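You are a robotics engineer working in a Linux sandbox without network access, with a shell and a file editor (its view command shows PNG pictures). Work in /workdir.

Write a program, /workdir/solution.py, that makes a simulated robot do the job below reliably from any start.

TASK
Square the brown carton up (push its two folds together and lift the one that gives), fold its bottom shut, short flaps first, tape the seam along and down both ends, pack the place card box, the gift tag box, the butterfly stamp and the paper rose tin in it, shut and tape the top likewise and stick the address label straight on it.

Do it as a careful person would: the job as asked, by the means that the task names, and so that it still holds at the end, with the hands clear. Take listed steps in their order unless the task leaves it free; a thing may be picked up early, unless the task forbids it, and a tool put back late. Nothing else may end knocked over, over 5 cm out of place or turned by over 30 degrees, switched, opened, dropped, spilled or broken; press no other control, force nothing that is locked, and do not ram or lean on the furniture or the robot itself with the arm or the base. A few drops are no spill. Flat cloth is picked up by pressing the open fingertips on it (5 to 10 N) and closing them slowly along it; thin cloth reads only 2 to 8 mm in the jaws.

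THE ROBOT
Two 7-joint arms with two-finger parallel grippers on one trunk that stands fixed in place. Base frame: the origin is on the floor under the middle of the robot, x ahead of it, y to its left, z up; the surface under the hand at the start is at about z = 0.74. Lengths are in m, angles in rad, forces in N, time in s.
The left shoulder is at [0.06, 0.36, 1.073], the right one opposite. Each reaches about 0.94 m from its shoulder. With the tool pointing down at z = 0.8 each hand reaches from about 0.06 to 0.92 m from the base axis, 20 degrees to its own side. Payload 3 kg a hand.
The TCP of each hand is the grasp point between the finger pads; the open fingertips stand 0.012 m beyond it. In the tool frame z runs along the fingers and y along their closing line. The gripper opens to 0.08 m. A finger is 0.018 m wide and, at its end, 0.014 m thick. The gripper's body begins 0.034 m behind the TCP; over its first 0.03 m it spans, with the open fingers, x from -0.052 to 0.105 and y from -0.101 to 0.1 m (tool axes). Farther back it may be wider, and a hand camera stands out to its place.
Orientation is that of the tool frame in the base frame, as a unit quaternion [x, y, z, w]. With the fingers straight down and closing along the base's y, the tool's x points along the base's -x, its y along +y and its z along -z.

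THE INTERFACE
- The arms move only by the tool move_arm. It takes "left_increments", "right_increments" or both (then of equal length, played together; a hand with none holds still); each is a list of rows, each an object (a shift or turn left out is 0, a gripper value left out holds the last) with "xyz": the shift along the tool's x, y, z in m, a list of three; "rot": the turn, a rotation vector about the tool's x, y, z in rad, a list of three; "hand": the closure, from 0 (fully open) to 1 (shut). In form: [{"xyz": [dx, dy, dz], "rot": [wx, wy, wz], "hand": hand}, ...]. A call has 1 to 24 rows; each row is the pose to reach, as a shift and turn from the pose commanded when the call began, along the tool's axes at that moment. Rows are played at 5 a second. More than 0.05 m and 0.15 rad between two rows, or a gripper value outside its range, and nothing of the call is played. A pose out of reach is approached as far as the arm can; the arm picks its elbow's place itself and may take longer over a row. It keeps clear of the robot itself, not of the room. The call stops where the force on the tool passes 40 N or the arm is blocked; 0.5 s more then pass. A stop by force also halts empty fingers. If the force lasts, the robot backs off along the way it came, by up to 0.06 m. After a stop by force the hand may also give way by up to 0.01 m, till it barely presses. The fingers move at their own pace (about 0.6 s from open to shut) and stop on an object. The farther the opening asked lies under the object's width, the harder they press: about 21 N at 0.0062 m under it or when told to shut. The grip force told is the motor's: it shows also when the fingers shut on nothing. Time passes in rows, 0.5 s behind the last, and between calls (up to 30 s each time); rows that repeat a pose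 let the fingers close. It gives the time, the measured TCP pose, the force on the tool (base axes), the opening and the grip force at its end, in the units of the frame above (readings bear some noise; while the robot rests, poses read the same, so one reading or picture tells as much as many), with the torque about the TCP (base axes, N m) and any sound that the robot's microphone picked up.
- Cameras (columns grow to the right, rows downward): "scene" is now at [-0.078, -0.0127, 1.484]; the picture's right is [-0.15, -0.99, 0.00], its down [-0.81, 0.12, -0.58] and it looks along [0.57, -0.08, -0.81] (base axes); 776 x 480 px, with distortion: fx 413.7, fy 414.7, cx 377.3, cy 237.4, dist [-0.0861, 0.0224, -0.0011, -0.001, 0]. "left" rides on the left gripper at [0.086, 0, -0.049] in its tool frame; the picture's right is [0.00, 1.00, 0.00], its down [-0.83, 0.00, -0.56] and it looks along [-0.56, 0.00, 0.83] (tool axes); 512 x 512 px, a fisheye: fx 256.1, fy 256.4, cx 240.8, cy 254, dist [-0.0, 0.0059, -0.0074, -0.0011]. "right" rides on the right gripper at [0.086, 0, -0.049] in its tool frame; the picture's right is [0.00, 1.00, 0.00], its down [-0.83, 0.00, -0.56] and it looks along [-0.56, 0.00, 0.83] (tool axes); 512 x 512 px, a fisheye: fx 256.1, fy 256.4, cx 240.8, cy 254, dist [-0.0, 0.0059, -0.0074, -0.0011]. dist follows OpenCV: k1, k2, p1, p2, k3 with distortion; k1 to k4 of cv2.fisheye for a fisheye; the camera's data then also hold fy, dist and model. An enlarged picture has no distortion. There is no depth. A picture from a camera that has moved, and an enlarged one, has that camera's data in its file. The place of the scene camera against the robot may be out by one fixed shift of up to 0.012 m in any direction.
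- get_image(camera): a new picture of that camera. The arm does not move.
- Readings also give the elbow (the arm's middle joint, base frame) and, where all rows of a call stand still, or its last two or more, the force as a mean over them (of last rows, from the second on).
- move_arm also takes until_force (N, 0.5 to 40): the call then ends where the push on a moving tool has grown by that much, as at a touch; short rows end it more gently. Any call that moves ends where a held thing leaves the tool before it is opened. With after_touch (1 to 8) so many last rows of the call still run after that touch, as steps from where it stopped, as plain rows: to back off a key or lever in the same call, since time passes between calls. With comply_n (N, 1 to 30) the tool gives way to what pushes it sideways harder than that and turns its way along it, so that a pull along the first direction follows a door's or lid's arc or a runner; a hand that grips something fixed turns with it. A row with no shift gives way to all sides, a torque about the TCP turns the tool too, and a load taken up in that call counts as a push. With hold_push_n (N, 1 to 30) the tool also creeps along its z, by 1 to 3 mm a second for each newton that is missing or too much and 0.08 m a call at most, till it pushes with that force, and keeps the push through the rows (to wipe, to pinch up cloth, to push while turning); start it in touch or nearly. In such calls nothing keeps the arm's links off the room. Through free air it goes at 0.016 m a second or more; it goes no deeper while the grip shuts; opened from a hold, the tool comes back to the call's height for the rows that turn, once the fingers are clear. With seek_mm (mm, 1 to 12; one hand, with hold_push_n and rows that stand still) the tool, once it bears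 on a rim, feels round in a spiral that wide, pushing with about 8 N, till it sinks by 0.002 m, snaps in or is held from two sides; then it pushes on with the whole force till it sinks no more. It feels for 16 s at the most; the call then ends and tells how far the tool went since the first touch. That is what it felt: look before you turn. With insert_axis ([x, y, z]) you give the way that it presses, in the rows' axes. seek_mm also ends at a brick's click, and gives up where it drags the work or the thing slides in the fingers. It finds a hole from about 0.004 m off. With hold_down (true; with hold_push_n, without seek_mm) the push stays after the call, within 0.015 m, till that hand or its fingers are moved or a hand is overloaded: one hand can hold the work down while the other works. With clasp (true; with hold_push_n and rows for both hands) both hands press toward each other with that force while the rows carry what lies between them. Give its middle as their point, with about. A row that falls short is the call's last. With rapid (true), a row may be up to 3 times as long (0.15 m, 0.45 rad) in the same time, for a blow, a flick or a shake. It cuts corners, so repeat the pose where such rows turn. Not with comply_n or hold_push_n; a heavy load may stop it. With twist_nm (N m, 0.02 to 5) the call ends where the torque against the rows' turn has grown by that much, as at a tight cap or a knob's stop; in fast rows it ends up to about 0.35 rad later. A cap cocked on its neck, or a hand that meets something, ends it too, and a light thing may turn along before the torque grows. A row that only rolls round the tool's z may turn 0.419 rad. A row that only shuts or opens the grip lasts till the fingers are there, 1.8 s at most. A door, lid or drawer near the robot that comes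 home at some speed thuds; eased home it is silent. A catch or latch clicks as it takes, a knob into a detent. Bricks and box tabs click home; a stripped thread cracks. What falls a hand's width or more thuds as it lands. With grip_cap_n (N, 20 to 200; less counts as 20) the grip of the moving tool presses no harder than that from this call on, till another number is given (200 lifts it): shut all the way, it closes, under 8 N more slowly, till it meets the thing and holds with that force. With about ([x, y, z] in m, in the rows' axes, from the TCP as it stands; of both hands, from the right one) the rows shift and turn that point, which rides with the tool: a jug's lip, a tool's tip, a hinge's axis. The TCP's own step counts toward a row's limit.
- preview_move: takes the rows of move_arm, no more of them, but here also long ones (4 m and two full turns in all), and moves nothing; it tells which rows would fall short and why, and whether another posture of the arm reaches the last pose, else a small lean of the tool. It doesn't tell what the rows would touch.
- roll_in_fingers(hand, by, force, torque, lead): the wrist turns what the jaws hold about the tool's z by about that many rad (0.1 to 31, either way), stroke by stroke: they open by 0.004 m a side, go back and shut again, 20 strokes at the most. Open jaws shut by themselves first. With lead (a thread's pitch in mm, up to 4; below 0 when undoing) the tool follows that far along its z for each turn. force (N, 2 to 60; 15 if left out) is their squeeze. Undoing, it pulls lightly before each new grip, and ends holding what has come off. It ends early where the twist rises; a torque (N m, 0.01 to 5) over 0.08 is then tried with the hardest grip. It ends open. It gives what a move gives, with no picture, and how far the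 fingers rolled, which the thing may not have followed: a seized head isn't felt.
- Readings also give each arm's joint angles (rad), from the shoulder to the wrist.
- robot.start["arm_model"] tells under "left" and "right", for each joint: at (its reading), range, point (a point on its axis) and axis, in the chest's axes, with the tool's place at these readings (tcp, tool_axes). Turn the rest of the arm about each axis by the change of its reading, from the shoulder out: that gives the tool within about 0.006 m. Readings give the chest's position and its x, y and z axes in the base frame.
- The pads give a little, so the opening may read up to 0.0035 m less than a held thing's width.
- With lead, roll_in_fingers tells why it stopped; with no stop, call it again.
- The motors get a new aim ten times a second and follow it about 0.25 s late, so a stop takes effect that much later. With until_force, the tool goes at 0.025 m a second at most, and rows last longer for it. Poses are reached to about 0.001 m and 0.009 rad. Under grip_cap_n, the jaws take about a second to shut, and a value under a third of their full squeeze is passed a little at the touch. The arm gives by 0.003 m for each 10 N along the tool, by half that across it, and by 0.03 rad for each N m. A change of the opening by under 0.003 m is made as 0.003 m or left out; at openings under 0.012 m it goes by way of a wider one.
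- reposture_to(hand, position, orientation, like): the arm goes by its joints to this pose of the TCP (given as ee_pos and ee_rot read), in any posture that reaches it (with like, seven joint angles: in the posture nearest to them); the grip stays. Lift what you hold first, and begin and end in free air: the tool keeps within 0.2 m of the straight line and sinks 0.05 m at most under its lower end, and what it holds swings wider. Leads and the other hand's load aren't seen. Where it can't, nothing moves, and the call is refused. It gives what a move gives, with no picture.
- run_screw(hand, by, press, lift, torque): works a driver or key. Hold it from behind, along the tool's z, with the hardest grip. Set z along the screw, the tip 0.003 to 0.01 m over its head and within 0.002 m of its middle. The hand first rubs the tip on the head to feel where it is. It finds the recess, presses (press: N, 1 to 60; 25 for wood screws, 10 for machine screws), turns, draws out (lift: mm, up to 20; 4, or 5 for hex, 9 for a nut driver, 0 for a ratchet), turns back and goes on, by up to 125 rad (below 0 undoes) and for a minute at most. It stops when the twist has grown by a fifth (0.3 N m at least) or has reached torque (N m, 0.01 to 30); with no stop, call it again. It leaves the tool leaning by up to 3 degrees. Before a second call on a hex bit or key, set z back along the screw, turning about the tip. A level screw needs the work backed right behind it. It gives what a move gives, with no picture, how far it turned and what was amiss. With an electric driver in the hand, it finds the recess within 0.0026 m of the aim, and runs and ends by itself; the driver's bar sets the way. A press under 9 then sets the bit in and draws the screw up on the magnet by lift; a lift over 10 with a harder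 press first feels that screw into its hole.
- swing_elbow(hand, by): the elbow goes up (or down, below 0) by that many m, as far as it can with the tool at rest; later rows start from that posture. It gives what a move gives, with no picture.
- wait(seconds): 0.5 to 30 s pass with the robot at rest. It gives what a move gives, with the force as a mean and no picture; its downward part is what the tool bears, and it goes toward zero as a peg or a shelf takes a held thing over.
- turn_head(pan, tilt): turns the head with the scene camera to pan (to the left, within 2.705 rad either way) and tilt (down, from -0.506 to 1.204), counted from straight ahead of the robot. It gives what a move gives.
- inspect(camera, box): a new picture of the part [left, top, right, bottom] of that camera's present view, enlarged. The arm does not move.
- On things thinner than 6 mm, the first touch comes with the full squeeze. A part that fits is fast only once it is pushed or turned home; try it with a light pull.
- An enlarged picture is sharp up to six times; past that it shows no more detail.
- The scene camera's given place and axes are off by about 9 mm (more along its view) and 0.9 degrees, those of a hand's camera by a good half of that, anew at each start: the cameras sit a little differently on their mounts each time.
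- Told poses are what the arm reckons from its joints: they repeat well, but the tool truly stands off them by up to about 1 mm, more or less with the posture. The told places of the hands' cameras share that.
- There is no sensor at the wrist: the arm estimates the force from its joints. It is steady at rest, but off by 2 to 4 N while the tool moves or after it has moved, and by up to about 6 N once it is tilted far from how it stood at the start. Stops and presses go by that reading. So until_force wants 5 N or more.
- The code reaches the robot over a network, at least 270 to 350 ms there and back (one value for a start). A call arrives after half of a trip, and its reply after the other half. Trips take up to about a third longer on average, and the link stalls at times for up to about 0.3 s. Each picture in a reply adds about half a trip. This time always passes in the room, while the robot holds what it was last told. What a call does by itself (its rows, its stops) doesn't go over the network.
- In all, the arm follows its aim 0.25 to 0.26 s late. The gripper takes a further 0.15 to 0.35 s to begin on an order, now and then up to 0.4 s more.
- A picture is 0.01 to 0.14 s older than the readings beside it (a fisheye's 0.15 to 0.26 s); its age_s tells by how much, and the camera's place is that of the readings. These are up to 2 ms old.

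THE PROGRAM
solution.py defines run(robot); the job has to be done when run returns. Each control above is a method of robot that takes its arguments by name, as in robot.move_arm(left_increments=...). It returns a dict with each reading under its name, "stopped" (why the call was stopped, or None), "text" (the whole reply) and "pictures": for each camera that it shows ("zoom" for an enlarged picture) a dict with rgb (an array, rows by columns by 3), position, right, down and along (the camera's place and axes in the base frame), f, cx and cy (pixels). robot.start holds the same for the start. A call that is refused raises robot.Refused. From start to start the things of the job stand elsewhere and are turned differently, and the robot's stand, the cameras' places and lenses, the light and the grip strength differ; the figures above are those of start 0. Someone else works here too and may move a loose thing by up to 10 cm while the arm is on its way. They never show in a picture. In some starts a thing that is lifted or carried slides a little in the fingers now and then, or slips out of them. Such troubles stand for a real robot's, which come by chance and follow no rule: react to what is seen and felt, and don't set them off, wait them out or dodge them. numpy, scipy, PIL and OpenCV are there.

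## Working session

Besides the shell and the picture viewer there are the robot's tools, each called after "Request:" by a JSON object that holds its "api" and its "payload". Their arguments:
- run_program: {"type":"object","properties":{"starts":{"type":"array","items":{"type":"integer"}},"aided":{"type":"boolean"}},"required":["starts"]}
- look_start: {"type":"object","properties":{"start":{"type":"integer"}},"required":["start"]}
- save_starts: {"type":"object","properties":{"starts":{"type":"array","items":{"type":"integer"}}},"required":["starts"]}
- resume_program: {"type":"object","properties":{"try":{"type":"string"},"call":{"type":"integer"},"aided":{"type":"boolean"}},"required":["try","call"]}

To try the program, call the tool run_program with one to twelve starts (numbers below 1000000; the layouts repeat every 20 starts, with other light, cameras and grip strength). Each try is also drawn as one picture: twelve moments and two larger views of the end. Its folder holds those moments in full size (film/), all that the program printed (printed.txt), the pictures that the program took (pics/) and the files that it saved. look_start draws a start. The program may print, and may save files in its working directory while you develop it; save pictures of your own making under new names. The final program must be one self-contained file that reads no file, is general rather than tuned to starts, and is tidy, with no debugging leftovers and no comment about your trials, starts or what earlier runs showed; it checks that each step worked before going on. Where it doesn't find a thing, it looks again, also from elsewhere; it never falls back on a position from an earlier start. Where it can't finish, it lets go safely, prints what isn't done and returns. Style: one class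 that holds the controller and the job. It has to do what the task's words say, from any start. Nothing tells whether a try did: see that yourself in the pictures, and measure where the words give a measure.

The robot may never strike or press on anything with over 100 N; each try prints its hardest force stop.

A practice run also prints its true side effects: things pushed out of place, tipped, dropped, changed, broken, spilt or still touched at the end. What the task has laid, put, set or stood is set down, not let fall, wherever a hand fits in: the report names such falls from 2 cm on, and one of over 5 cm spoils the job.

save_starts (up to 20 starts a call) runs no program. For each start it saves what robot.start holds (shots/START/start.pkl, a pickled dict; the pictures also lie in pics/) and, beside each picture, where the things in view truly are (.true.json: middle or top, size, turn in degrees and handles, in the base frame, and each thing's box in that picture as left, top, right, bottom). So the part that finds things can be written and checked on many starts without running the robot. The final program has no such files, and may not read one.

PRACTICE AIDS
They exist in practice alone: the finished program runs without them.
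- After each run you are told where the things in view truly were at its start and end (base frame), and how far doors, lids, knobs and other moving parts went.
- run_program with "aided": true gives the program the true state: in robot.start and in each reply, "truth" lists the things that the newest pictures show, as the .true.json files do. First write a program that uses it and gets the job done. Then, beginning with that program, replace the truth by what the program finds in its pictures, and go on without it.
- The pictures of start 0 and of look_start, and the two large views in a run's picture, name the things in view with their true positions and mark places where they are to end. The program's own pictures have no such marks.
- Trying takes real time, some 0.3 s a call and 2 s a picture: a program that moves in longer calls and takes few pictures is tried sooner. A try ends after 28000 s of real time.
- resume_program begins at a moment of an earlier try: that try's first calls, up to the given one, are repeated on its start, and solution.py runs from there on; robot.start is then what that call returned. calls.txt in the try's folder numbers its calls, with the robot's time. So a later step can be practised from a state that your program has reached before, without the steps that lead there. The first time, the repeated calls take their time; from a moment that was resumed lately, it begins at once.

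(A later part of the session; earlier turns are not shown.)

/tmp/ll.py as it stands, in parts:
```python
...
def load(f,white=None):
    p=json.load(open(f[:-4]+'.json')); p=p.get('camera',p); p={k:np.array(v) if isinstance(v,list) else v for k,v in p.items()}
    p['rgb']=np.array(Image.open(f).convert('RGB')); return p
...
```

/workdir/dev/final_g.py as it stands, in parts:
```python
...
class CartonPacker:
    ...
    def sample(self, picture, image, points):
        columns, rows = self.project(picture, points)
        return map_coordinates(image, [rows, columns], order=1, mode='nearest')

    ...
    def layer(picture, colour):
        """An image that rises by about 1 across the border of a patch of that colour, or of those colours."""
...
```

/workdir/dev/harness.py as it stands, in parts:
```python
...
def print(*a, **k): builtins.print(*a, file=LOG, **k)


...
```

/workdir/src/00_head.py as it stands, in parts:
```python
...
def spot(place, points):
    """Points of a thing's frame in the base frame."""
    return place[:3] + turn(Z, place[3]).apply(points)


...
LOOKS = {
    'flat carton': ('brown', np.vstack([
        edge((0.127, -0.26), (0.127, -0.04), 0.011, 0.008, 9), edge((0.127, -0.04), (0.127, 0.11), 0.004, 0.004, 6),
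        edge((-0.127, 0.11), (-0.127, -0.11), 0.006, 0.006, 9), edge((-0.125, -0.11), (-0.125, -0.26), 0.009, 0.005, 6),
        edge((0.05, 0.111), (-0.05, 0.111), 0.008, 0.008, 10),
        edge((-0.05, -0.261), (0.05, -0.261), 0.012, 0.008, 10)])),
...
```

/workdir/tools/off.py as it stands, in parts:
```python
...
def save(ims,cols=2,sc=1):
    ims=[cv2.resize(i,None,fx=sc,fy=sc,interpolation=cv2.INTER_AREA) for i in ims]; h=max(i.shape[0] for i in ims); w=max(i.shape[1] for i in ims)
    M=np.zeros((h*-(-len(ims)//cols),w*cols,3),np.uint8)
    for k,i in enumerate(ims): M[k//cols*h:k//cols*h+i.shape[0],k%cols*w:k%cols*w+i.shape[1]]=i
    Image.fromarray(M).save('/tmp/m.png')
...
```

```bash
cd /workdir && grep -v "ELBOW\|PEAK" runs/155_start357/log.txt | tail -22 | cut -c1-200; sed -n 70,300p src/50_tape.py
cat > /tmp/ins.py <<'EOF'
exec(open('/workdir/tools/off.py').read())
s=CartonPacker.__new__(CartonPacker); ims=[]
for f in sorted(glob.glob('/workdir/runs/15[5-9]_*/in_*.pkl')):
    p,carton,name,rel=pickle.load(open(f,'rb'))
    floor = spot(carton, [(x / 500, y / 500, 0.02) for x in range(-35, 36) for y in range(-52, 53)])
    own, brown, light = (s.sample(p, s.layer(p, c), floor) for c in (LOOKS[name][0], 'brown', 'light'))
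    bare = (brown > 0.3) & (light < np.median(light) + 0.4); m=(own>0.5)&~bare
    inside=abs(rel[0])<78 and abs(rel[1])<113
    print(f[-22:],name[:6],inside,'%.3f'%m.mean(),end=' | ')
    if 'stamp' in name:
        im=np.dstack([s.sample(p,p['rgb'][...,k].astype(float),floor) for k in range(3)]).reshape(71,105,3); im=np.clip(im/p['white']*330,0,255).astype(np.uint8)
        k=im.copy(); k[m.reshape(71,105)]=(0,255,255); ims+= [im,k]
save(ims,6,2)
EOF
python3 /tmp/ins.py
```

```text
  #145 STOP stopped in row 7 (right hand): the force on the tool changed by as much as was asked; the commanded pose now lies on the ['grasp_gun', 'grasp', 'play', 'move']
  #151 STOP stopped in row 7 (right hand): the force on the tool changed by as much as was asked; the commanded pose now lies on the ['grasp_gun', 'grasp', 'play', 'move']
  #157 STOP stopped in row 7 (right hand): the force on the tool changed by as much as was asked; the commanded pose now lies on the ['grasp_gun', 'grasp', 'play', 'move']
  #163 STOP stopped in row 8 (right hand): the force on the tool changed by as much as was asked; the commanded pose now lies on the ['grasp_gun', 'grasp', 'play', 'move']
  #169 STOP stopped in row 7 (right hand): the force on the tool changed by as much as was asked; the commanded pose now lies on the ['grasp_gun', 'grasp', 'play', 'move']
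  #175 STOP stopped in row 8 (right hand): the force on the tool changed by as much as was asked; the commanded pose now lies on the ['grasp_gun', 'grasp', 'play', 'move']
TROUBLE at call 176 t 363 ['find_stray:734', 'right_gun:1488', 'slide_gun:1418']
TROUBLE left [0.6   0.399 1.079] [0.4 0.2 0. ] [-1.58  0.57  1.71  2.05 -0.61  1.24  0.36]
TROUBLE right [ 0.225 -0.114  0.825] [0.9 0.2 0.8] [ 0.22 -0.09  0.8   2.95  0.92  0.42  0.65]
Trouble: the gun could not be moved.
  #185 STRAIN sight right 9.00 -> 3.06 (best 3.04) [ 1.6 -0.7 -0.6  2.6 -0.7  1.3 -1.2]
  #187 see gun False score 0.41 moved [0. 0. 0.] err gun -1.0 3.2 0.1
  #191 see gun False score 0.31 moved [0. 0. 0.] err gun -1.0 3.2 0.1
  #194 see gun False score 0.31 moved [0. 0. 0.] err gun -1.0 3.2 0.1
  #196 see gun False score 0.31 moved [0. 0. 0.] err gun -1.0 3.2 0.1
TROUBLE at call 198 t 410 ['find_stray:734', 'right_gun:1491', 'retrieve_gun:1513', 'grasp:1335', 'sight:1329', 'find:706']
TROUBLE left [0.6  0.4  1.08] [-0.2  0.5 -1. ] [-1.59  0.57  1.71  2.05 -0.61  1.24  0.36]
TROUBLE right [ 0.599 -0.4    1.08 ] [0.8 0.8 2. ] [-1.57  0.64  1.71  2.03 -0.66  1.28  0.39]
Trouble: the gun is not to be seen.
FAILED at call 203 RuntimeError('gave up: tape the bottom') []
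left [0.599 0.399 1.081] [ 0.6  0.2 -0.2] [-1.59  0.56  1.71  2.05 -0.6   1.24  0.36]
right [ 0.6  -0.4   1.08] [-0.2 -0.6  1.3] [-1.57  0.63  1.71  2.04 -0.65  1.28  0.39]
    def gun_stand(self, steps, *others, home=None, work=np.zeros((0, 4))):
        """The nearest place for the gun, or the one nearest to home, with room for steps on it and for other work."""
        gun, things = self.places['gun'], {*self.around_carton(), *others} - {'gun'}
        places = self.grid(gun, np.arange(-26, 27) * 0.005, np.arange(-16, 17) * 0.005, np.arange(-2, 3) * 6)
        way = apart(places, gun)
        room = np.min([self.room_to_slide(GUN_FOOT, gun, places, things), self.room(self.swept(steps), places, things),
                       self.room(self.swept([self.on_handle()]), places, things) + (way == 0),
                       self.room(self.beads(disc(0, 0, 0.02, 0)), places, ['table edge']),
                       self.room_left('gun', places, work)], axis=0)
        strain = 0.05 * way + self.cramp(steps, places, GUN_SPAN) / 4
        merit = np.minimum(room, 0.012) - (strain if home is None else apart(places, home) / 5)
        return gun if merit[way.argmin()] > merit.max() - 0.004 else places[merit.argmax()]

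    def grasp_gun(self, step, onward):
        gripped = self.grasp('gun', step, HANDLE, onward)
        if gripped and apart(self.places['gun'], self.gun_left) > 0.025:
            self.gun_home = self.places['gun']  # someone else has put it there
        return gripped

    def slide_gun(self, choose):
        """Slides the gun over the table to the place that choose gives, unless it is there."""
        for _ in range(6):
            goal, step = choose(), self.on_handle()
            if apart(goal, self.places['gun']) == 0:
                return
            if self.grasp_gun(step, [placed(goal, step)]):
                self.play(goal, step, pace=0.006)
                self.grip('right', 2 * HANDLE)
                self.places['gun'] = self.gun_left = goal
                self.shift(['right'], 0.03 * Z)
                return
        raise RuntimeError('the gun could not be moved')

    def over_gun(self, place, other):
        """The lowest step over the gun's place from which it can swing to another step and meet nothing."""
        (point, attitude), things = self.at_gun(*GUN_HELD)['right'], self.around_carton() - {'gun'}
        corners = np.vstack([block(*part[:4], z, count=3)[:, :3] for part in BULK['gun'] for z in (0, part[4])])
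        balls = np.vstack([self.beads(attitude.inv().apply(corners - point)), HAND])
        for height in (0.12, 0.16, 0.2, 0.24):
            step = placed(place, {'right': (point + height * Z, attitude)})
            way = [{'right': blend(step['right'], other['right'], share)} for share in np.linspace(0, 1, 11)]
            if self.room(self.swept(way, balls), np.zeros((1, 4)), things)[0] > 0.025:
                break
        return step

    def take_gun(self, goal):
        """Picks the gun up and carries it to a step."""
        step = self.at_gun(*GUN_HELD)
        for _ in range(6):
            self.slide_gun(lambda: self.gun_stand([step], 'site', 'carton'))
            if self.grasp_gun(step, [self.over_gun(self.places['gun'], goal), goal]):
                self.held['right'], self.gun_left = 'gun', self.places['gun']
                self.shift(['right'], 0.04 * Z, pace=0.008)
                return self.move(self.over_gun(self.places['gun'], goal), goal)
        raise RuntimeError('the gun could not be gripped')

    def put_gun_down(self):
        place, step = self.gun_left, self.at_gun(*GUN_HELD)
        if self.lowering:
            self.carry('right', *self.lowering[:2])
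            self.move(*self.lowering[2:], pace=0.012)
        else:
            self.carry('right', self.over_gun(place, self.aim), placed(place, shifted(step, 0.05 * Z)))
            self.play(place, shifted(step, -0.002 * Z), pace=0.0025, until_force=14)
        del self.held['right']
        self.places['gun'], self.lowering = place, None
        self.grip('right', 2 * HANDLE)
        self.move(backed({'right': self.aim['right']}, 0.06), pace=0.02)

    def ground_gun(self):
        """Lowers a gun that sits too badly in the fingers to be carried, and lays it on its plate beside the carton."""
        _, flat = self.at_gun(*GUN_HELD)['right']
        yaw = np.degrees(np.arctan2(*(self.aim['right'][1] * flat.inv()).apply(X)[1::-1]))
        self.shift(['right'], (0.05, -0.03, 0), pace=0.005, until_force=12)
        self.shift(['right'], (TABLE + 0.11 - self.aim['right'][0][2]) * Z, pace=0.005, until_force=12)
        self.move({'right': (self.aim['right'][0], turn(Z, yaw) * flat)}, until_force=12, roughly=True)
        self.lose('right', 'gun')
        self.grip('right', 0.08)
        self.move(backed({'right': self.aim['right']}, 0.06), pace=0.02, roughly=True)

    def topple_gun(self):
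        """Pulls a gun that stands on its roll over by the rim: onto its plate, unless the other side has more room."""
        place, things = self.places['tipped gun'], {*self.around_carton(), 'carton'} - {'gun'}
        lies = self.beads(block(-0.05, 0.12, -0.05, 0.05, 0.03))
        side = max((-1, 1), key=lambda side: side / -50 + min(
            self.room(lies, within(place, (0, side * 0.08, 0, 0))[None], [*things, 'table edge'])[0], 0))
        top = np.array(DRAGGED['tipped gun'][1])
        if self.bear_on('tipped gun', 'right', top + side * 0.022 * Y, within(place, (0, side * 0.07, 0, 0)), things):
            arc = [turn(heading(place[3]), -side * angle).apply(top) - top for angle in (12, 24, 36)]
            self.move(*(shifted({'right': self.aim['right']}, way) for way in arc), pace=0.005, until_force=20)
            self.shift(['right'], 0.05 * Z, pace=0.01)
        self.rest()

    def right_gun(self, name):
        """Leaves the fallen gun if it lies well near its stand; else slides it there, or lifts it if it has to."""
        place, stand, things = self.places[name], self.gun_left, {*self.around_carton(), 'carton'} - {'gun'}
        free = abs(place[3] - stand[3]) < 70 and self.room_to_slide(GUN_FOOT, place, stand[None], things)[0] > 0
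        if name == 'gun' and apart(place, stand) < 0.06:
            self.gun_left = place
        elif name == 'gun' and free:
            self.gun_left = place
            self.slide_gun(lambda: stand)
            self.rest()
        else:
            self.retrieve_gun(name)

    def retrieve_gun(self, name):
        """Lifts the fallen gun by its butt, so that it hangs nose down, and lays it right side up near its stand."""
        def plan(facing):
            step = shifted(self.at_butt(facing), -DROOP * Z * (name != 'gun'))
            laid = facing if name == 'gun' else -facing
            arc = [self.at_butt(laid, angle) for angle in range(80, -1, -8)]
            self.places['gun'] = self.gun_left
            goal = self.gun_stand(arc[::2], 'carton')
            merit = sum(min(self.room(self.swept([end]), there, things)[0], 0.01) - self.cramp([end], there, 0.3)[0]
                        for end, there in ((step, place[None]), (arc[-1], goal[None])))
            return merit, facing, step, goal, course(goal, [self.hanging(laid, 0), shifted(arc[0], 0.03 * Z), *arc])

        things = {*self.around_carton(), 'carton'} - {'gun'}
        for _ in range(5):
            place = self.places[name]
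            _, facing, step, goal, lowering = max(plan(1), plan(-1))
            self.places['gun'] = self.places[name] = place
            lifted, plumb = course(place, [self.hanging(facing, HANG), self.hanging(facing, 0)])
            way = [lifted, plumb, *self.swivel(plumb, lowering[0])]
            if (self.grippable(name, step, 2 * HANDLE, 'carton')
                    and self.grasp(name, step, HANDLE, way + lowering, tolerance=0.035)):
                self.held['right'], self.gun_left, self.lowering = 'gun', goal, lowering
                self.move(lifted, pace=0.012)
                self.move(*way[1:], pace=0.02)
                self.put_gun_down()
                self.rest()
                self.gun_left = self.find('gun')
                return
        raise RuntimeError('the fallen gun could not be gripped')

    @staticmethod
    def swivel(start, end):
        """Steps between two of the right hand, which points down, that turn it the way round that its wrist allows."""
        (point, attitude), (goal, _) = start['right'], end['right']
        first, last = (np.degrees(np.arctan2(*step['right'][1].apply(X)[1::-1])) for step in (start, end))
        angle = wrap(last - 280) - wrap(first - 280)
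        return [{'right': (point + share * (goal - point), turn(Z, share * angle) * attitude)}
                for share in (0.33, 0.67)]

    def tidy_gun(self):
        """Brings the gun back to where it belongs."""
        for _ in range(2):
            if apart(self.find('gun'), self.gun_home) > 0.025:
                self.slide_gun(lambda: self.gun_stand([self.on_handle()], 'carton', home=self.gun_home))
                self.rest()

    def hold_shut(self, mid):
        """Presses the long flaps down with the left hand, on the half of the seam that is not taped next."""
        top = mid + LID
        place = self.approach('carton', self.on_seam(top), 0.11, 0.08)
        self.play(place, self.on_seam(top + 0.06), pace=0.012)
        self.play(place, self.on_seam(top + 0.008), pace=0.005, gap=0.06)
        self.held['left'], self.shapes = 'flaps', standing(mid, 90)
        self.see('carton', self.look('scene', place), 0.03, shown=0.5)
        self.shapes = standing(mid, 42) + standing(mid, 90)

    def release_flaps(self):
        del self.held['left']
        self.shift(['left'], 0.06 * Z, pace=0.01)

    def stroke(self, top):
        """Rolls tape from the middle of the seam to its right end and on down the end wall."""
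        def steps(*rows):
            return [placed(place, self.with_roller(along, top + height, lean)) for along, height, lean in rows]

        def roll(*rows, pace):
            self.move(*steps(*rows), pace=pace)

        place = self.places['carton']
        self.take_gun(shifted(*steps((0.17, 0.08, 45)), 0.07 * X))  # well in from the table's edge
        whole = steps((-0.012, 0.04, 30), (-0.012, 0, 30), (0.111, 0, 50), (0.125, 0, 80), (0.118, -0.06, 80),
                      (0.21, 0.04, 55))
        self.prepare('right', self.aim['right'], whole, most=0.8)
        roll((-0.012, 0.04, 30), pace=0.045)
        roll((-0.012, 0.017, 30), pace=0.006)
        level = 0.017 - self.press('right', -Z, 7.5, 0.025)
        roll((0.04, level, 35), (0.08, level, 43), (0.111, level, 50), pace=0.01)
        roll((0.119, level + 0.001, 65), (0.125, level, 80), (0.129, level - 0.004, 80), (0.129, level - 0.011, 80),
             pace=0.004)
        wall = 0.129 - self.press('right', heading(place[3] + 90), 6, 0.022)
        roll((wall, level - 0.06, 80), (wall, level - 0.06, 80), (wall + 0.01, level - 0.06, 80), pace=0.005)
        roll((0.17, -0.03, 72), (0.21, 0.04, 55), pace=0.02)

    def taped(self, top):
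        """Whether the tape, which is redder than the card, covers the right half of the seam and runs down the end."""
        self.hover(self.places['carton'], {'right': (np.array([0, -0.15, top]), frame(-Z, -Y))}, 0.1, 0.08)
        picture = self.look('right')
        if not self.see('carton', picture):
            return False
        rgb = cv2.GaussianBlur(picture['rgb'].astype(np.float32), (0, 0), 1) / picture['white']
        redness = np.log((rgb[..., 0] + 0.02) / (rgb[..., 1] + 0.02))
        line = np.array([(0, -y, top) for y in np.arange(0, 0.106, 0.005)]
                        + [(0, -END, top - depth) for depth in np.arange(0.012, 0.046, 0.004)])
        tints = {x: self.sample(picture, redness, spot(self.places['carton'], line + x * X))
                 for x in (-0.042, -0.011, 0.011, 0.042)}
        lead = np.minimum(tints[-0.011] - tints[-0.042], tints[0.011] - tints[0.042])
        return median_filter(lead, 3).min() > 0.06

    def tape_half(self, mid):
        for _ in range(3):
            if self.taped(mid + LID):
                return self.leave(self.places['carton'], standing(mid, 90), 0)
            self.rest()
            self.fetch(mid)
            self.hold_shut(mid)
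            self.stroke(mid + LID)
            self.put_gun_down()
            self.release_flaps()
            self.rest(['left'])
        raise RuntimeError('the tape does not hold')

    def taping(self, mid):
        """The arm can roll tape toward the right only, so the carton is turned for the second half of the seam."""
        return (lambda: self.tape_half(mid), lambda: self.turn_on(mid, 1, 100, -80),
                lambda: self.turn_on(mid, -1, 0, 0), lambda: self.tape_half(mid))

55_start343/in_276.pkl place  False 0.000 | 55_start343/in_294.pkl place  False 0.000 | 55_start343/in_334.pkl place  True 0.113 | 55_start343/in_340.pkl gift t False 0.000 | 55_start343/in_359.pkl gift t True 0.130 | 55_start343/in_365.pkl butter False 0.009 | 55_start343/in_384.pkl butter True 0.079 | 55_start343/in_390.pkl paper  False 0.000 | 55_start351/in_271.pkl place  False 0.000 | 55_start351/in_290.pkl place  True 0.107 | 55_start351/in_296.pkl gift t False 0.000 | 55_start351/in_315.pkl gift t True 0.078 | 55_start351/in_321.pkl butter False 0.026 | 55_start351/in_340.pkl butter True 0.000 | 55_start351/in_357.pkl butter True 0.000 | 55_start351/in_374.pkl butter True 0.000 | 55_start354/in_284.pkl place  False 0.000 | 55_start354/in_302.pkl place  True 0.067 | 55_start354/in_307.pkl gift t False 0.000 | 55_start354/in_325.pkl gift t True 0.052 | 55_start354/in_331.pkl butter False 0.000 | 55_start354/in_427.pkl paper  False 0.000 | 55_start360/in_292.pkl place  False 0.000 | 55_start360/in_310.pkl place  True 0.110 | 55_start360/in_315.pkl gift t False 0.000 | 55_start360/in_333.pkl gift t True 0.061 | 55_start360/in_338.pkl butter False 0.001 | 55_start369/in_289.pkl place  False 0.000 | 55_start369/in_307.pkl place  True 0.091 | 55_start369/in_312.pkl gift t False 0.000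 | 55_start369/in_330.pkl gift t True 0.076 | 55_start369/in_336.pkl butter False 0.012 | 55_start369/in_354.pkl butter True 0.066 | 55_start369/in_360.pkl paper  False 0.000 | 
```

View /tmp/m.png

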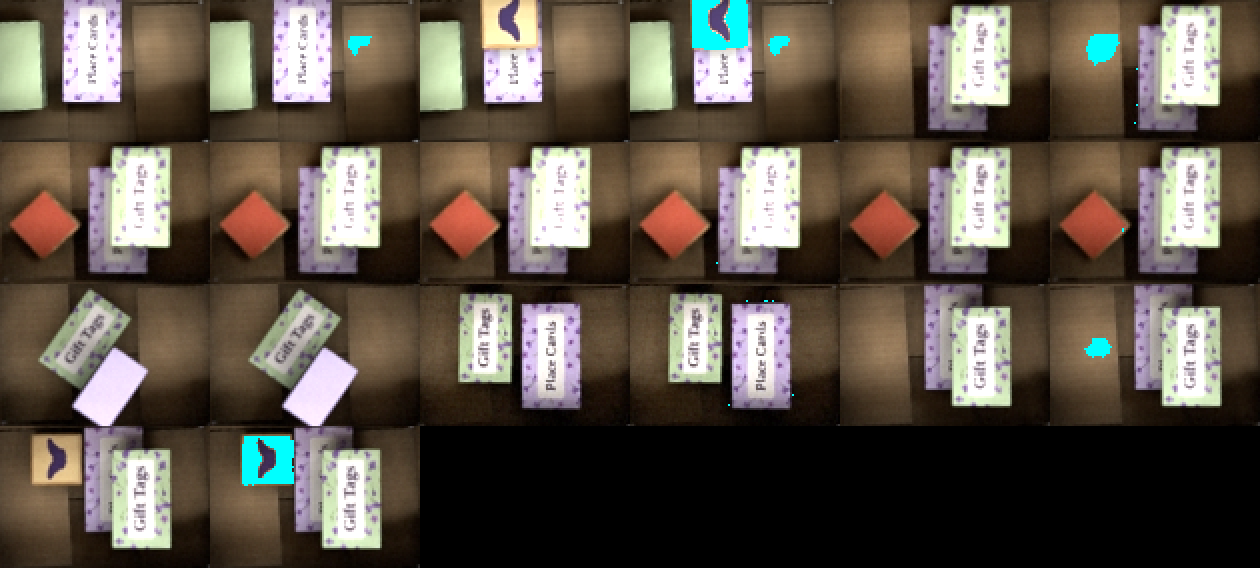

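```bash
cd /workdir && cat src/60_pack.py
```

```text
    # ------------------------------------------------------------------ the goods

    def grasps(self, name, cartons):
        """The ways round in which a thing can be gripped, and their merits with the open carton at each of the places.

        What counts is room for the hand, reach, and little turning on the way to the carton."""
        (length, width, _), place, steps, merits = GOODS[name], self.places[name], [], []
        for yaw in range(0, 360, 180 if length > width else 90 if SEARCH[name][0] else 15):
            steps.append(placed(np.array([0, 0, 0, yaw]), self.at_goods(name)))
            step = placed(place, steps[-1])
            hand = self.swept([step, backed(step, 0.04)])
            room = np.minimum(self.room_left('open carton', cartons, hand),
                              self.room(hand, np.zeros((1, 4)), ['leaflet']))
            stretch = max(np.linalg.norm(wrist('left', step['left'])) - 0.76, 0)
            merits.append(np.minimum(room, 0.02) - abs(wrap(place[3] + yaw - 165)) / 20000 - stretch)
        return steps, np.array(merits)

    def best_grasp(self, name):
        """The best way round as things lie now, when the fingers also have to get down between the goods."""
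        steps, merits = self.grasps(name, self.places['carton'][None])
        place, others = self.places[name][None], self.around_carton() - {name, 'board'}
        rooms = [self.room_to_grip(step, GOODS[name][1] + SPARE, place, others) for step in steps]
        return steps[np.argmax(merits + 3 * np.minimum(rooms, 0))]

    def overlook(self, name):
        """A picture from above a thing, in which the goods that are still to be packed are found anew."""
        self.hover(np.zeros(4), self.view('left', name), 0, 0.08)
        picture = self.look('left')
        for other in GOODS.keys() & self.places.keys() - {self.stray}:
            self.see(other, picture, shown=1.5)
        return picture

    def take(self, name):
        """Grips a thing and lifts it. The more often that fails, the more room is made around it."""
        for failures in range(6):
            step, width = self.best_grasp(name), GOODS[name][1]
            if (self.grippable(name, step, width + SPARE * (1 + failures / 2), 'open carton')
                    and self.grasp(name, step, width, spare=SPARE)):
                self.held['left'] = name
                return self.shift(['left'], 0.04 * Z, pace=0.01)
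            self.overlook(name)
        raise RuntimeError(f'the {name} could not be gripped')

    def set_down(self, step):
        """Lowers what the left hand carries until it stands, at about this step, and lets go."""
        self.move(shifted(step, 0.025 * Z), pace=0.015)
        self.move(shifted(step, -0.002 * Z), pace=0.002, until_force=6)
        self.grip('left', GOODS[self.held.pop('left')][1] + 0.012)
        self.shift(['left'], 0.03 * Z, pace=0.01)
        self.rise(['left'])

    def pack(self, name):
        if name in self.places:
            _, _, x, z = STOWAGE[name]
            stowed = placed(np.array([x, 0, z, 180]), self.at_goods(name))
            if self.grasps(name, self.places['site'][None])[1].max() > -0.02:
                self.fetch(UPRIGHT)
            self.take(name)
            self.set_down(placed(self.approach('carton', stowed, 0.2 - z, None), stowed))
            del self.places[name]

    def peer(self, x, y, attitude=DOWN):
        """A picture by the left hand from high over a point in the carton's frame."""
        self.hover(self.places['carton'], {'left': (np.array([x, y, 0.3]), attitude)}, 0, 0.08)
        return self.look('left')

    def shows_inside(self):
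        """Whether the stray thing's colour shows in the carton, where all is lighter than the floor that is brown."""
        picture = self.peer(0.086, 0)
        floor = spot(self.places['carton'], [(x / 500, y / 500, 0.02) for x in range(-35, 36) for y in range(-52, 53)])
        own, brown, light = (self.sample(picture, self.layer(picture, colour), floor)
                             for colour in (LOOKS[self.stray][0], 'brown', 'light'))
        bare = (brown > 0.3) & (light < np.median(light) + 0.4)
        return np.mean((own > 0.5) & ~bare) > 0.015

    def shows_outside(self):
        """Whether the stray thing shows on the table: from afar, from above where it slipped, or behind the carton."""
        slip, carton = self.places[self.stray], self.places['carton']
        beside = max((slip - carton)[:3] @ heading(carton[3] + 90), END + 0.03)
        self.rest()
        for view in (None, (0.03, beside), (0.135, 0.03, frame(-Z, X + Y))):
            _, score = self.lie(self.peer(*view) if view else self.look('scene'), 0.25, 0.008)
            room = self.room(UNDERFOOT, self.places[self.stray][None], ['carton', 'leaflet', 'table edge'])[0]
            if score > 0.4 and room > 0:
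                return True
            self.places[self.stray] = slip
        return False

    def uncover(self, name):
        """Slides the carton away from a thing that has landed behind it, where no hand fits in."""
        place, things = self.places['carton'], self.around_carton()
        places = self.grid(place, np.arange(-16, 1) * 0.01, np.arange(-15, 16) * 0.01, 0)
        foot, clasp = block(-FLANK, FLANK, -END, END, 0), self.clasp(sliding(UPRIGHT), 0, 0.02)
        free, way = self.grasps(name, places)[1].max(0), apart(places, place)
        if (self.places[name] - place)[:3] @ heading(place[3]) > FLANK and free[way.argmin()] < -0.02:
            room = np.min([self.room(self.swept([clasp]), places, things),
                           self.room_to_slide(foot, place, places, things),
                           self.room(self.beads(0.8 * foot), places, ['table edge'])], axis=0)
            strain = 0.03 * way - free + self.cramp([clasp], places, 0.25) / 4
            self.fetch(UPRIGHT, self.roomiest(places, room, strain))

    def topple(self, name, failures):
        """Grips a thing that stands on its edge or end, leans it past its balance where it can lie, and lets go."""
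        def leant(yaw, pitch, angle=0):
            pivot, spin = np.sign(angle) * width / 2 * Y, turn(X, -angle)
            point = pivot + spin.apply((height - 0.003) * Z - pivot) + 0.003 * Z
            return {'left': (point, spin * turn(Z, yaw) * DOWN * turn(Y, pitch))}

        def ease(yaw, pitch):
            room = min(self.room_to_grip(leant(yaw, pitch), spans[yaw] + SPARE, place[None], others)[0], 0.01)
            turning = abs(wrap(place[3] + yaw + 15)) + 2 * abs(pitch)
            return room - turning / 20000 - self.cramp([leant(yaw, pitch)], place[None], 0.36)[0] / 4, yaw, pitch

        def landing(side):
            arc = [leant(yaw, pitch, side * angle) for angle in np.linspace(0, 42, 5)]
            lies = np.array([0, side * (width + height) / 2, 0, 0])
            outline = self.beads(block(-length / 2, length / 2, -height / 2, height / 2, -0.01)) + lies
            room = np.minimum(self.room(outline, places, [*others, 'table edge']),
                              self.room(self.swept(arc), places, others))
            merit = np.minimum(room, 0.02) - 0.05 * apart(places, place) - self.cramp(arc, places, 0.34) / 4
            return merit.max(), side, places[merit.argmax()], arc, lies

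        (length, width, height), place = UPSET[name], self.places[name]
        others = {*self.around_carton(), 'open carton'} - {self.stray, 'board'}
        spans = {0: width, 180: width, **({90: length, 270: length} if height > length else {})}
        _, yaw, pitch = max(ease(yaw, pitch) for yaw in spans for pitch in (-25, 0, 25))
        places = self.grid(np.r_[place[:2], TABLE + BOARD, place[3]], *[np.arange(-12, 13) * 0.01] * 2, (-45, 0, 45))
        _, _, goal, arc, lies = max(landing(1), landing(-1))
        lifted = [placed(there, shifted(arc[0], 0.045 * Z)) for there in (place, goal) if apart(goal, place) > 0]
        way = lifted + course(goal, arc)
        if (self.grippable(name, arc[0], spans[yaw] + SPARE * (1 + failures), 'open carton')
                and any(self.grasp(name, arc[0], spans[yaw], way, SPARE, 0.02) for _ in range(1 + failures % 2))):
            self.move(*way, pace=0.004, until_force=12)
            self.grip('left', spans[yaw] + 0.025)
            self.places[self.stray] = within(goal, lies)
            self.move(backed({'left': self.aim['left']}, 0.05), pace=0.01)
        self.rest(['left'])

    def lay_flat(self):
        """Looks from above at the stray thing, and topples it if it has landed on its edge or end."""
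        for failures in range(6):
            name, score = self.lie(self.overlook(self.stray), 0.1, 0.006)
            if score < SEARCH[name][1]:
                raise RuntimeError(f'the {self.stray} is not to be seen')
            if name == self.stray:
                return
            self.topple(name, failures)
        raise RuntimeError(f'the {self.stray} does not lie flat')

    def find_good(self):
        """Looks whether the stray thing has dropped into the carton, and else finds it outside and makes it ready."""
        over_carton = self.room(UNDERFOOT, self.places[self.stray][None], ['open carton'])[0] < 0.01
        if over_carton and self.shows_inside():
            del self.places[self.stray]
        elif self.shows_outside() or not over_carton:
            self.uncover(self.stray)
            self.lay_flat()
        else:
            raise RuntimeError(f'the {self.stray} is neither in the carton nor to be seen around it')

    def put_back(self, name):
        place, step = self.places[name], self.best_grasp(name)
        self.hover(place, step, 0.06, None)
        self.set_down(placed(place, step))
```

```bash
cd /workdir && cat /tmp/ins.py && cat dev/x53.py && grep -n "def grasp" -A75 src/50_tape.py
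```

```text
exec(open('/workdir/tools/off.py').read())
s=CartonPacker.__new__(CartonPacker); ims=[]
for f in sorted(glob.glob('/workdir/runs/15[5-9]_*/in_*.pkl')):
    p,carton,name,rel=pickle.load(open(f,'rb'))
    floor = spot(carton, [(x / 500, y / 500, 0.02) for x in range(-35, 36) for y in range(-52, 53)])
    own, brown, light = (s.sample(p, s.layer(p, c), floor) for c in (LOOKS[name][0], 'brown', 'light'))
    bare = (brown > 0.3) & (light < np.median(light) + 0.4); m=(own>0.5)&~bare
    inside=abs(rel[0])<78 and abs(rel[1])<113
    print(f[-22:],name[:6],inside,'%.3f'%m.mean(),end=' | ')
    if 'stamp' in name:
        im=np.dstack([s.sample(p,p['rgb'][...,k].astype(float),floor) for k in range(3)]).reshape(71,105,3); im=np.clip(im/p['white']*330,0,255).astype(np.uint8)
        k=im.copy(); k[m.reshape(71,105)]=(0,255,255); ims+= [im,k]
save(ims,6,2)

def EXTRA(s):
    rng = np.random.default_rng(int(abs(s.places['gun'][0]) * 1e6))
    topple, lie, peer, fetch, inside = s.topple, s.lie, s.peer, s.fetch, s.shows_inside
    rel = lambda p: np.round(turn(Z, -s.places['carton'][3]).apply(np.array(p)[:3] - s.places['carton'][:3]) * 1e3)
    def t2(name, failures): print('  TOPPLE', name, failures, rel(s.places[name]), '#%d' % Dev.calls); topple(name, failures)
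    def l2(*a):
        s.scores = []; r = lie(*a); print('  LIE', r[0], np.round(s.scores, 2), rel(s.places[s.stray]), '#%d' % Dev.calls); return r
    def p2(*a):
        p = peer(*a)
        if a[0] == 0.086: pickle.dump((p, s.places['carton'], s.stray, rel(s.truth[s.stray]['centre'])), open('in_%d.pkl' % Dev.calls, 'wb'))
        return p
    def f2(mid, goal=None):
        if goal is not None: print('  SLIDE', rel(goal), '#%d' % Dev.calls)
        fetch(mid, goal)
    def i2(): r = inside(); print('  INSIDE', s.stray, r); return r
    s.topple, s.lie, s.peer, s.fetch, s.shows_inside = t2, l2, p2, f2, i2
    behind = rng.choice(['butterfly stamp', 'none', 'none'])
    for n in GOODS:
        if n not in s.places: continue
        s.stray = n; s.shows_inside(); s.stray = None
        def drop():
            s.take(n); _, _, x, z = STOWAGE[n]; step = placed(np.array([x, 0, z, 180]), s.at_goods(n))
            s.hover(s.places['carton'], step, 0.25 - z, None)
            out = n in (behind, 'paper rose tin')
            to = (rng.uniform(0.14, 0.16) - x, rng.uniform(-0.06, 0.06), 0) if out else (rng.uniform(-0.02, 0.02), rng.uniform(-0.05, 0.05), 0)
            s.shift(['left'], turn(Z, s.places['carton'][3]).apply(to), roughly=True)
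            s.lose('left', n); s.grip('left', 0.08); s.rest()
        if not s.attempt(drop): return
        s.look('scene'); s.look('left'); t = s.truth[n]
        print('DROP', n, rel(t['centre']), 'tilt', t['tilt'], '#%d' % Dev.calls)
        ok = s.attempt(lambda: s.pack(n))
        s.rest(); s.look('scene'); t = s.truth[n]; print('  END', ok, rel(t['centre']), 'tilt', t['tilt'], '#%d' % Dev.calls)
        if not ok: return
    print('FOLD', s.attempt(lambda: s.fetch(UPRIGHT)), rel(s.places['site']))
15:    def grasp(self, name, step, width, onward=(), spare=0.022, tolerance=0.008):
16-        """Takes a step onto a thing and grips it. Gives up if the thing is elsewhere than it was."""
17-        (hand,), opening, before = step, width + spare, backed(step, 0.04)
18-        if not self.sight(name, step, 0.09, opening, onward):
19-            return False
20-        place = self.places[name]
21-        self.play(place, before)
22-        if (self.play(place, step, pace=0.005, until_force=14)
23-                and self.see(name, self.look(hand), shown=0.7) and apart(self.places[name], place) < tolerance):
24-            self.places[name] = place
25-            self.grip(hand, 0)
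26-            if abs(self.gap(hand) - width) < 0.006:
27-                return True
28-            self.grip(hand, opening)
29-        self.play(place, before, pace=0.01)
30-        return False
31-
32-    def grippable(self, name, grasp, opening, carton):
33-        """Whether the hand has room for a grasp on a thing. If not, it drags the thing by its top to where it has."""
34-        (hand,), place, (foot, top) = grasp, self.places[name], DRAGGED[name]
35-        things = {*self.around_carton(), carton} - {name, self.stray, 'board'}
36-        places = self.grid(place, np.arange(-18, 19) * 0.007, np.arange(-18, 19) * 0.007, 0)
37-        room, way = self.room_to_grip(grasp, opening, places, things), apart(places, place)
38-        if room[way.argmin()] > -0.001:
39-            return True
40-        level = self.on_board(places) if place[2] > TABLE else self.room_to_slide(foot, place, places, ['board'])
41-        room = np.min([room, level, self.room_to_slide(foot, place, places, things),
42-                       self.room(np.array([(*top[:2], -0.01, 0.02)]), places, ['table edge'])], axis=0)
43-        goal = self.roomiest(places, room, 0.1 * way + self.cramp([grasp], places, 0.3) / 4)
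44-        if self.bear_on(name, hand, top, goal, things):
45-            self.shift([hand], (goal - self.places[name])[:3], pace=0.005)
46-            self.places[name] = np.append(goal[:3], self.places[name][3])
47-            self.shift([hand], 0.03 * Z, pace=0.01)
48-        return False
49-
50-    def bear_on(self, name, hand, top, goal, things):
51-        """Presses the shut fingertips on a point of a thing, the hand turned clear of others from here to a goal.
52-
53-        Gives up if the thing is elsewhere than it was."""
54-        def merit(yaw, tilt):
55-            step = self.on_top(hand, top, yaw - place[3], tilt)
56-            room = min(*self.room(self.swept([step]), ends, things), 0.012,
57-                       *self.clearance(self.swept([step]), ends[:1], place, DRAGGED[name][2:]))
58-            return room - np.hypot(yaw / 4, tilt) / 8000 - self.cramp([step], ends, 0.28).max() / 4, yaw, tilt
59-
60-        place = self.places[name]
61-        ends = np.array([place, goal])
62-        _, yaw, tilt = max(merit(yaw, tilt) for yaw in range(-180, 180, 20) for tilt in (-55, -40, -20, 0, 20, 35))
63-        step = self.on_top(hand, top, yaw - place[3], tilt)
64-        if not self.sight(name, step, 0.09, 0, [placed(goal, step)], slack=2):
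65-            return False
66-        self.play(self.places[name], shifted(step, 0.006 * Z), pace=0.005, until_force=10)
67-        self.press(hand, -Z, 10, 0.025)
68-        return True
69-
70-    def gun_stand(self, steps, *others, home=None, work=np.zeros((0, 4))):
71-        """The nearest place for the gun, or the one nearest to home, with room for steps on it and for other work."""
72-        gun, things = self.places['gun'], {*self.around_carton(), *others} - {'gun'}
73-        places = self.grid(gun, np.arange(-26, 27) * 0.005, np.arange(-16, 17) * 0.005, np.arange(-2, 3) * 6)
74-        way = apart(places, gun)
75-        room = np.min([self.room_to_slide(GUN_FOOT, gun, places, things), self.room(self.swept(steps), places, things),
76-                       self.room(self.swept([self.on_handle()]), places, things) + (way == 0),
77-                       self.room(self.beads(disc(0, 0, 0.02, 0)), places, ['table edge']),
78-                       self.room_left('gun', places, work)], axis=0)
79-        strain = 0.05 * way + self.cramp(steps, places, GUN_SPAN) / 4
80-        merit = np.minimum(room, 0.012) - (strain if home is None else apart(places, home) / 5)
81-        return gun if merit[way.argmin()] > merit.max() - 0.004 else places[merit.argmax()]
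82-
83:    def grasp_gun(self, step, onward):
84-        gripped = self.grasp('gun', step, HANDLE, onward)
85-        if gripped and apart(self.places['gun'], self.gun_left) > 0.025:
86-            self.gun_home = self.places['gun']  # someone else has put it there
87-        return gripped
88-
89-    def slide_gun(self, choose):
90-        """Slides the gun over the table to the place that choose gives, unless it is there."""
91-        for _ in range(6):
92-            goal, step = choose(), self.on_handle()
93-            if apart(goal, self.places['gun']) == 0:
94-                return
95-            if self.grasp_gun(step, [placed(goal, step)]):
96-                self.play(goal, step, pace=0.006)
97-                self.grip('right', 2 * HANDLE)
98-                self.places['gun'] = self.gun_left = goal
99-                self.shift(['right'], 0.03 * Z)
100-                return
101-        raise RuntimeError('the gun could not be moved')
102-
103-    def over_gun(self, place, other):
104-        """The lowest step over the gun's place from which it can swing to another step and meet nothing."""
105-        (point, attitude), things = self.at_gun(*GUN_HELD)['right'], self.around_carton() - {'gun'}
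106-        corners = np.vstack([block(*part[:4], z, count=3)[:, :3] for part in BULK['gun'] for z in (0, part[4])])
107-        balls = np.vstack([self.beads(attitude.inv().apply(corners - point)), HAND])
108-        for height in (0.12, 0.16, 0.2, 0.24):
109-            step = placed(place, {'right': (point + height * Z, attitude)})
110-            way = [{'right': blend(step['right'], other['right'], share)} for share in np.linspace(0, 1, 11)]
111-            if self.room(self.swept(way, balls), np.zeros((1, 4)), things)[0] > 0.025:
112-                break
113-        return step
114-
115-    def take_gun(self, goal):
116-        """Picks the gun up and carries it to a step."""
117-        step = self.at_gun(*GUN_HELD)
118-        for _ in range(6):
119-            self.slide_gun(lambda: self.gun_stand([step], 'site', 'carton'))
120-            if self.grasp_gun(step, [self.over_gun(self.places['gun'], goal), goal]):
121-                self.held['right'], self.gun_left = 'gun', self.places['gun']
122-                self.shift(['right'], 0.04 * Z, pace=0.008)
123-                return self.move(self.over_gun(self.places['gun'], goal), goal)
124-        raise RuntimeError('the gun could not be gripped')
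125-
126-    def put_gun_down(self):
127-        place, step = self.gun_left, self.at_gun(*GUN_HELD)
128-        if self.lowering:
129-            self.carry('right', *self.lowering[:2])
130-            self.move(*self.lowering[2:], pace=0.012)
131-        else:
132-            self.carry('right', self.over_gun(place, self.aim), placed(place, shifted(step, 0.05 * Z)))
133-            self.play(place, shifted(step, -0.002 * Z), pace=0.0025, until_force=14)
134-        del self.held['right']
135-        self.places['gun'], self.lowering = place, None
136-        self.grip('right', 2 * HANDLE)
137-        self.move(backed({'right': self.aim['right']}, 0.06), pace=0.02)
138-
139-    def ground_gun(self):
140-        """Lowers a gun that sits too badly in the fingers to be carried, and lays it on its plate beside the carton."""
141-        _, flat = self.at_gun(*GUN_HELD)['right']
142-        yaw = np.degrees(np.arctan2(*(self.aim['right'][1] * flat.inv()).apply(X)[1::-1]))
143-        self.shift(['right'], (0.05, -0.03, 0), pace=0.005, until_force=12)
144-        self.shift(['right'], (TABLE + 0.11 - self.aim['right'][0][2]) * Z, pace=0.005, until_force=12)
145-        self.move({'right': (self.aim['right'][0], turn(Z, yaw) * flat)}, until_force=12, roughly=True)
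146-        self.lose('right', 'gun')
147-        self.grip('right', 0.08)
148-        self.move(backed({'right': self.aim['right']}, 0.06), pace=0.02, roughly=True)
149-
150-    def topple_gun(self):
151-        """Pulls a gun that stands on its roll over by the rim: onto its plate, unless the other side has more room."""
152-        place, things = self.places['tipped gun'], {*self.around_carton(), 'carton'} - {'gun'}
153-        lies = self.beads(block(-0.05, 0.12, -0.05, 0.05, 0.03))
154-        side = max((-1, 1), key=lambda side: side / -50 + min(
155-            self.room(lies, within(place, (0, side * 0.08, 0, 0))[None], [*things, 'table edge'])[0], 0))
156-        top = np.array(DRAGGED['tipped gun'][1])
157-        if self.bear_on('tipped gun', 'right', top + side * 0.022 * Y, within(place, (0, side * 0.07, 0, 0)), things):
158-            arc = [turn(heading(place[3]), -side * angle).apply(top) - top for angle in (12, 24, 36)]
```

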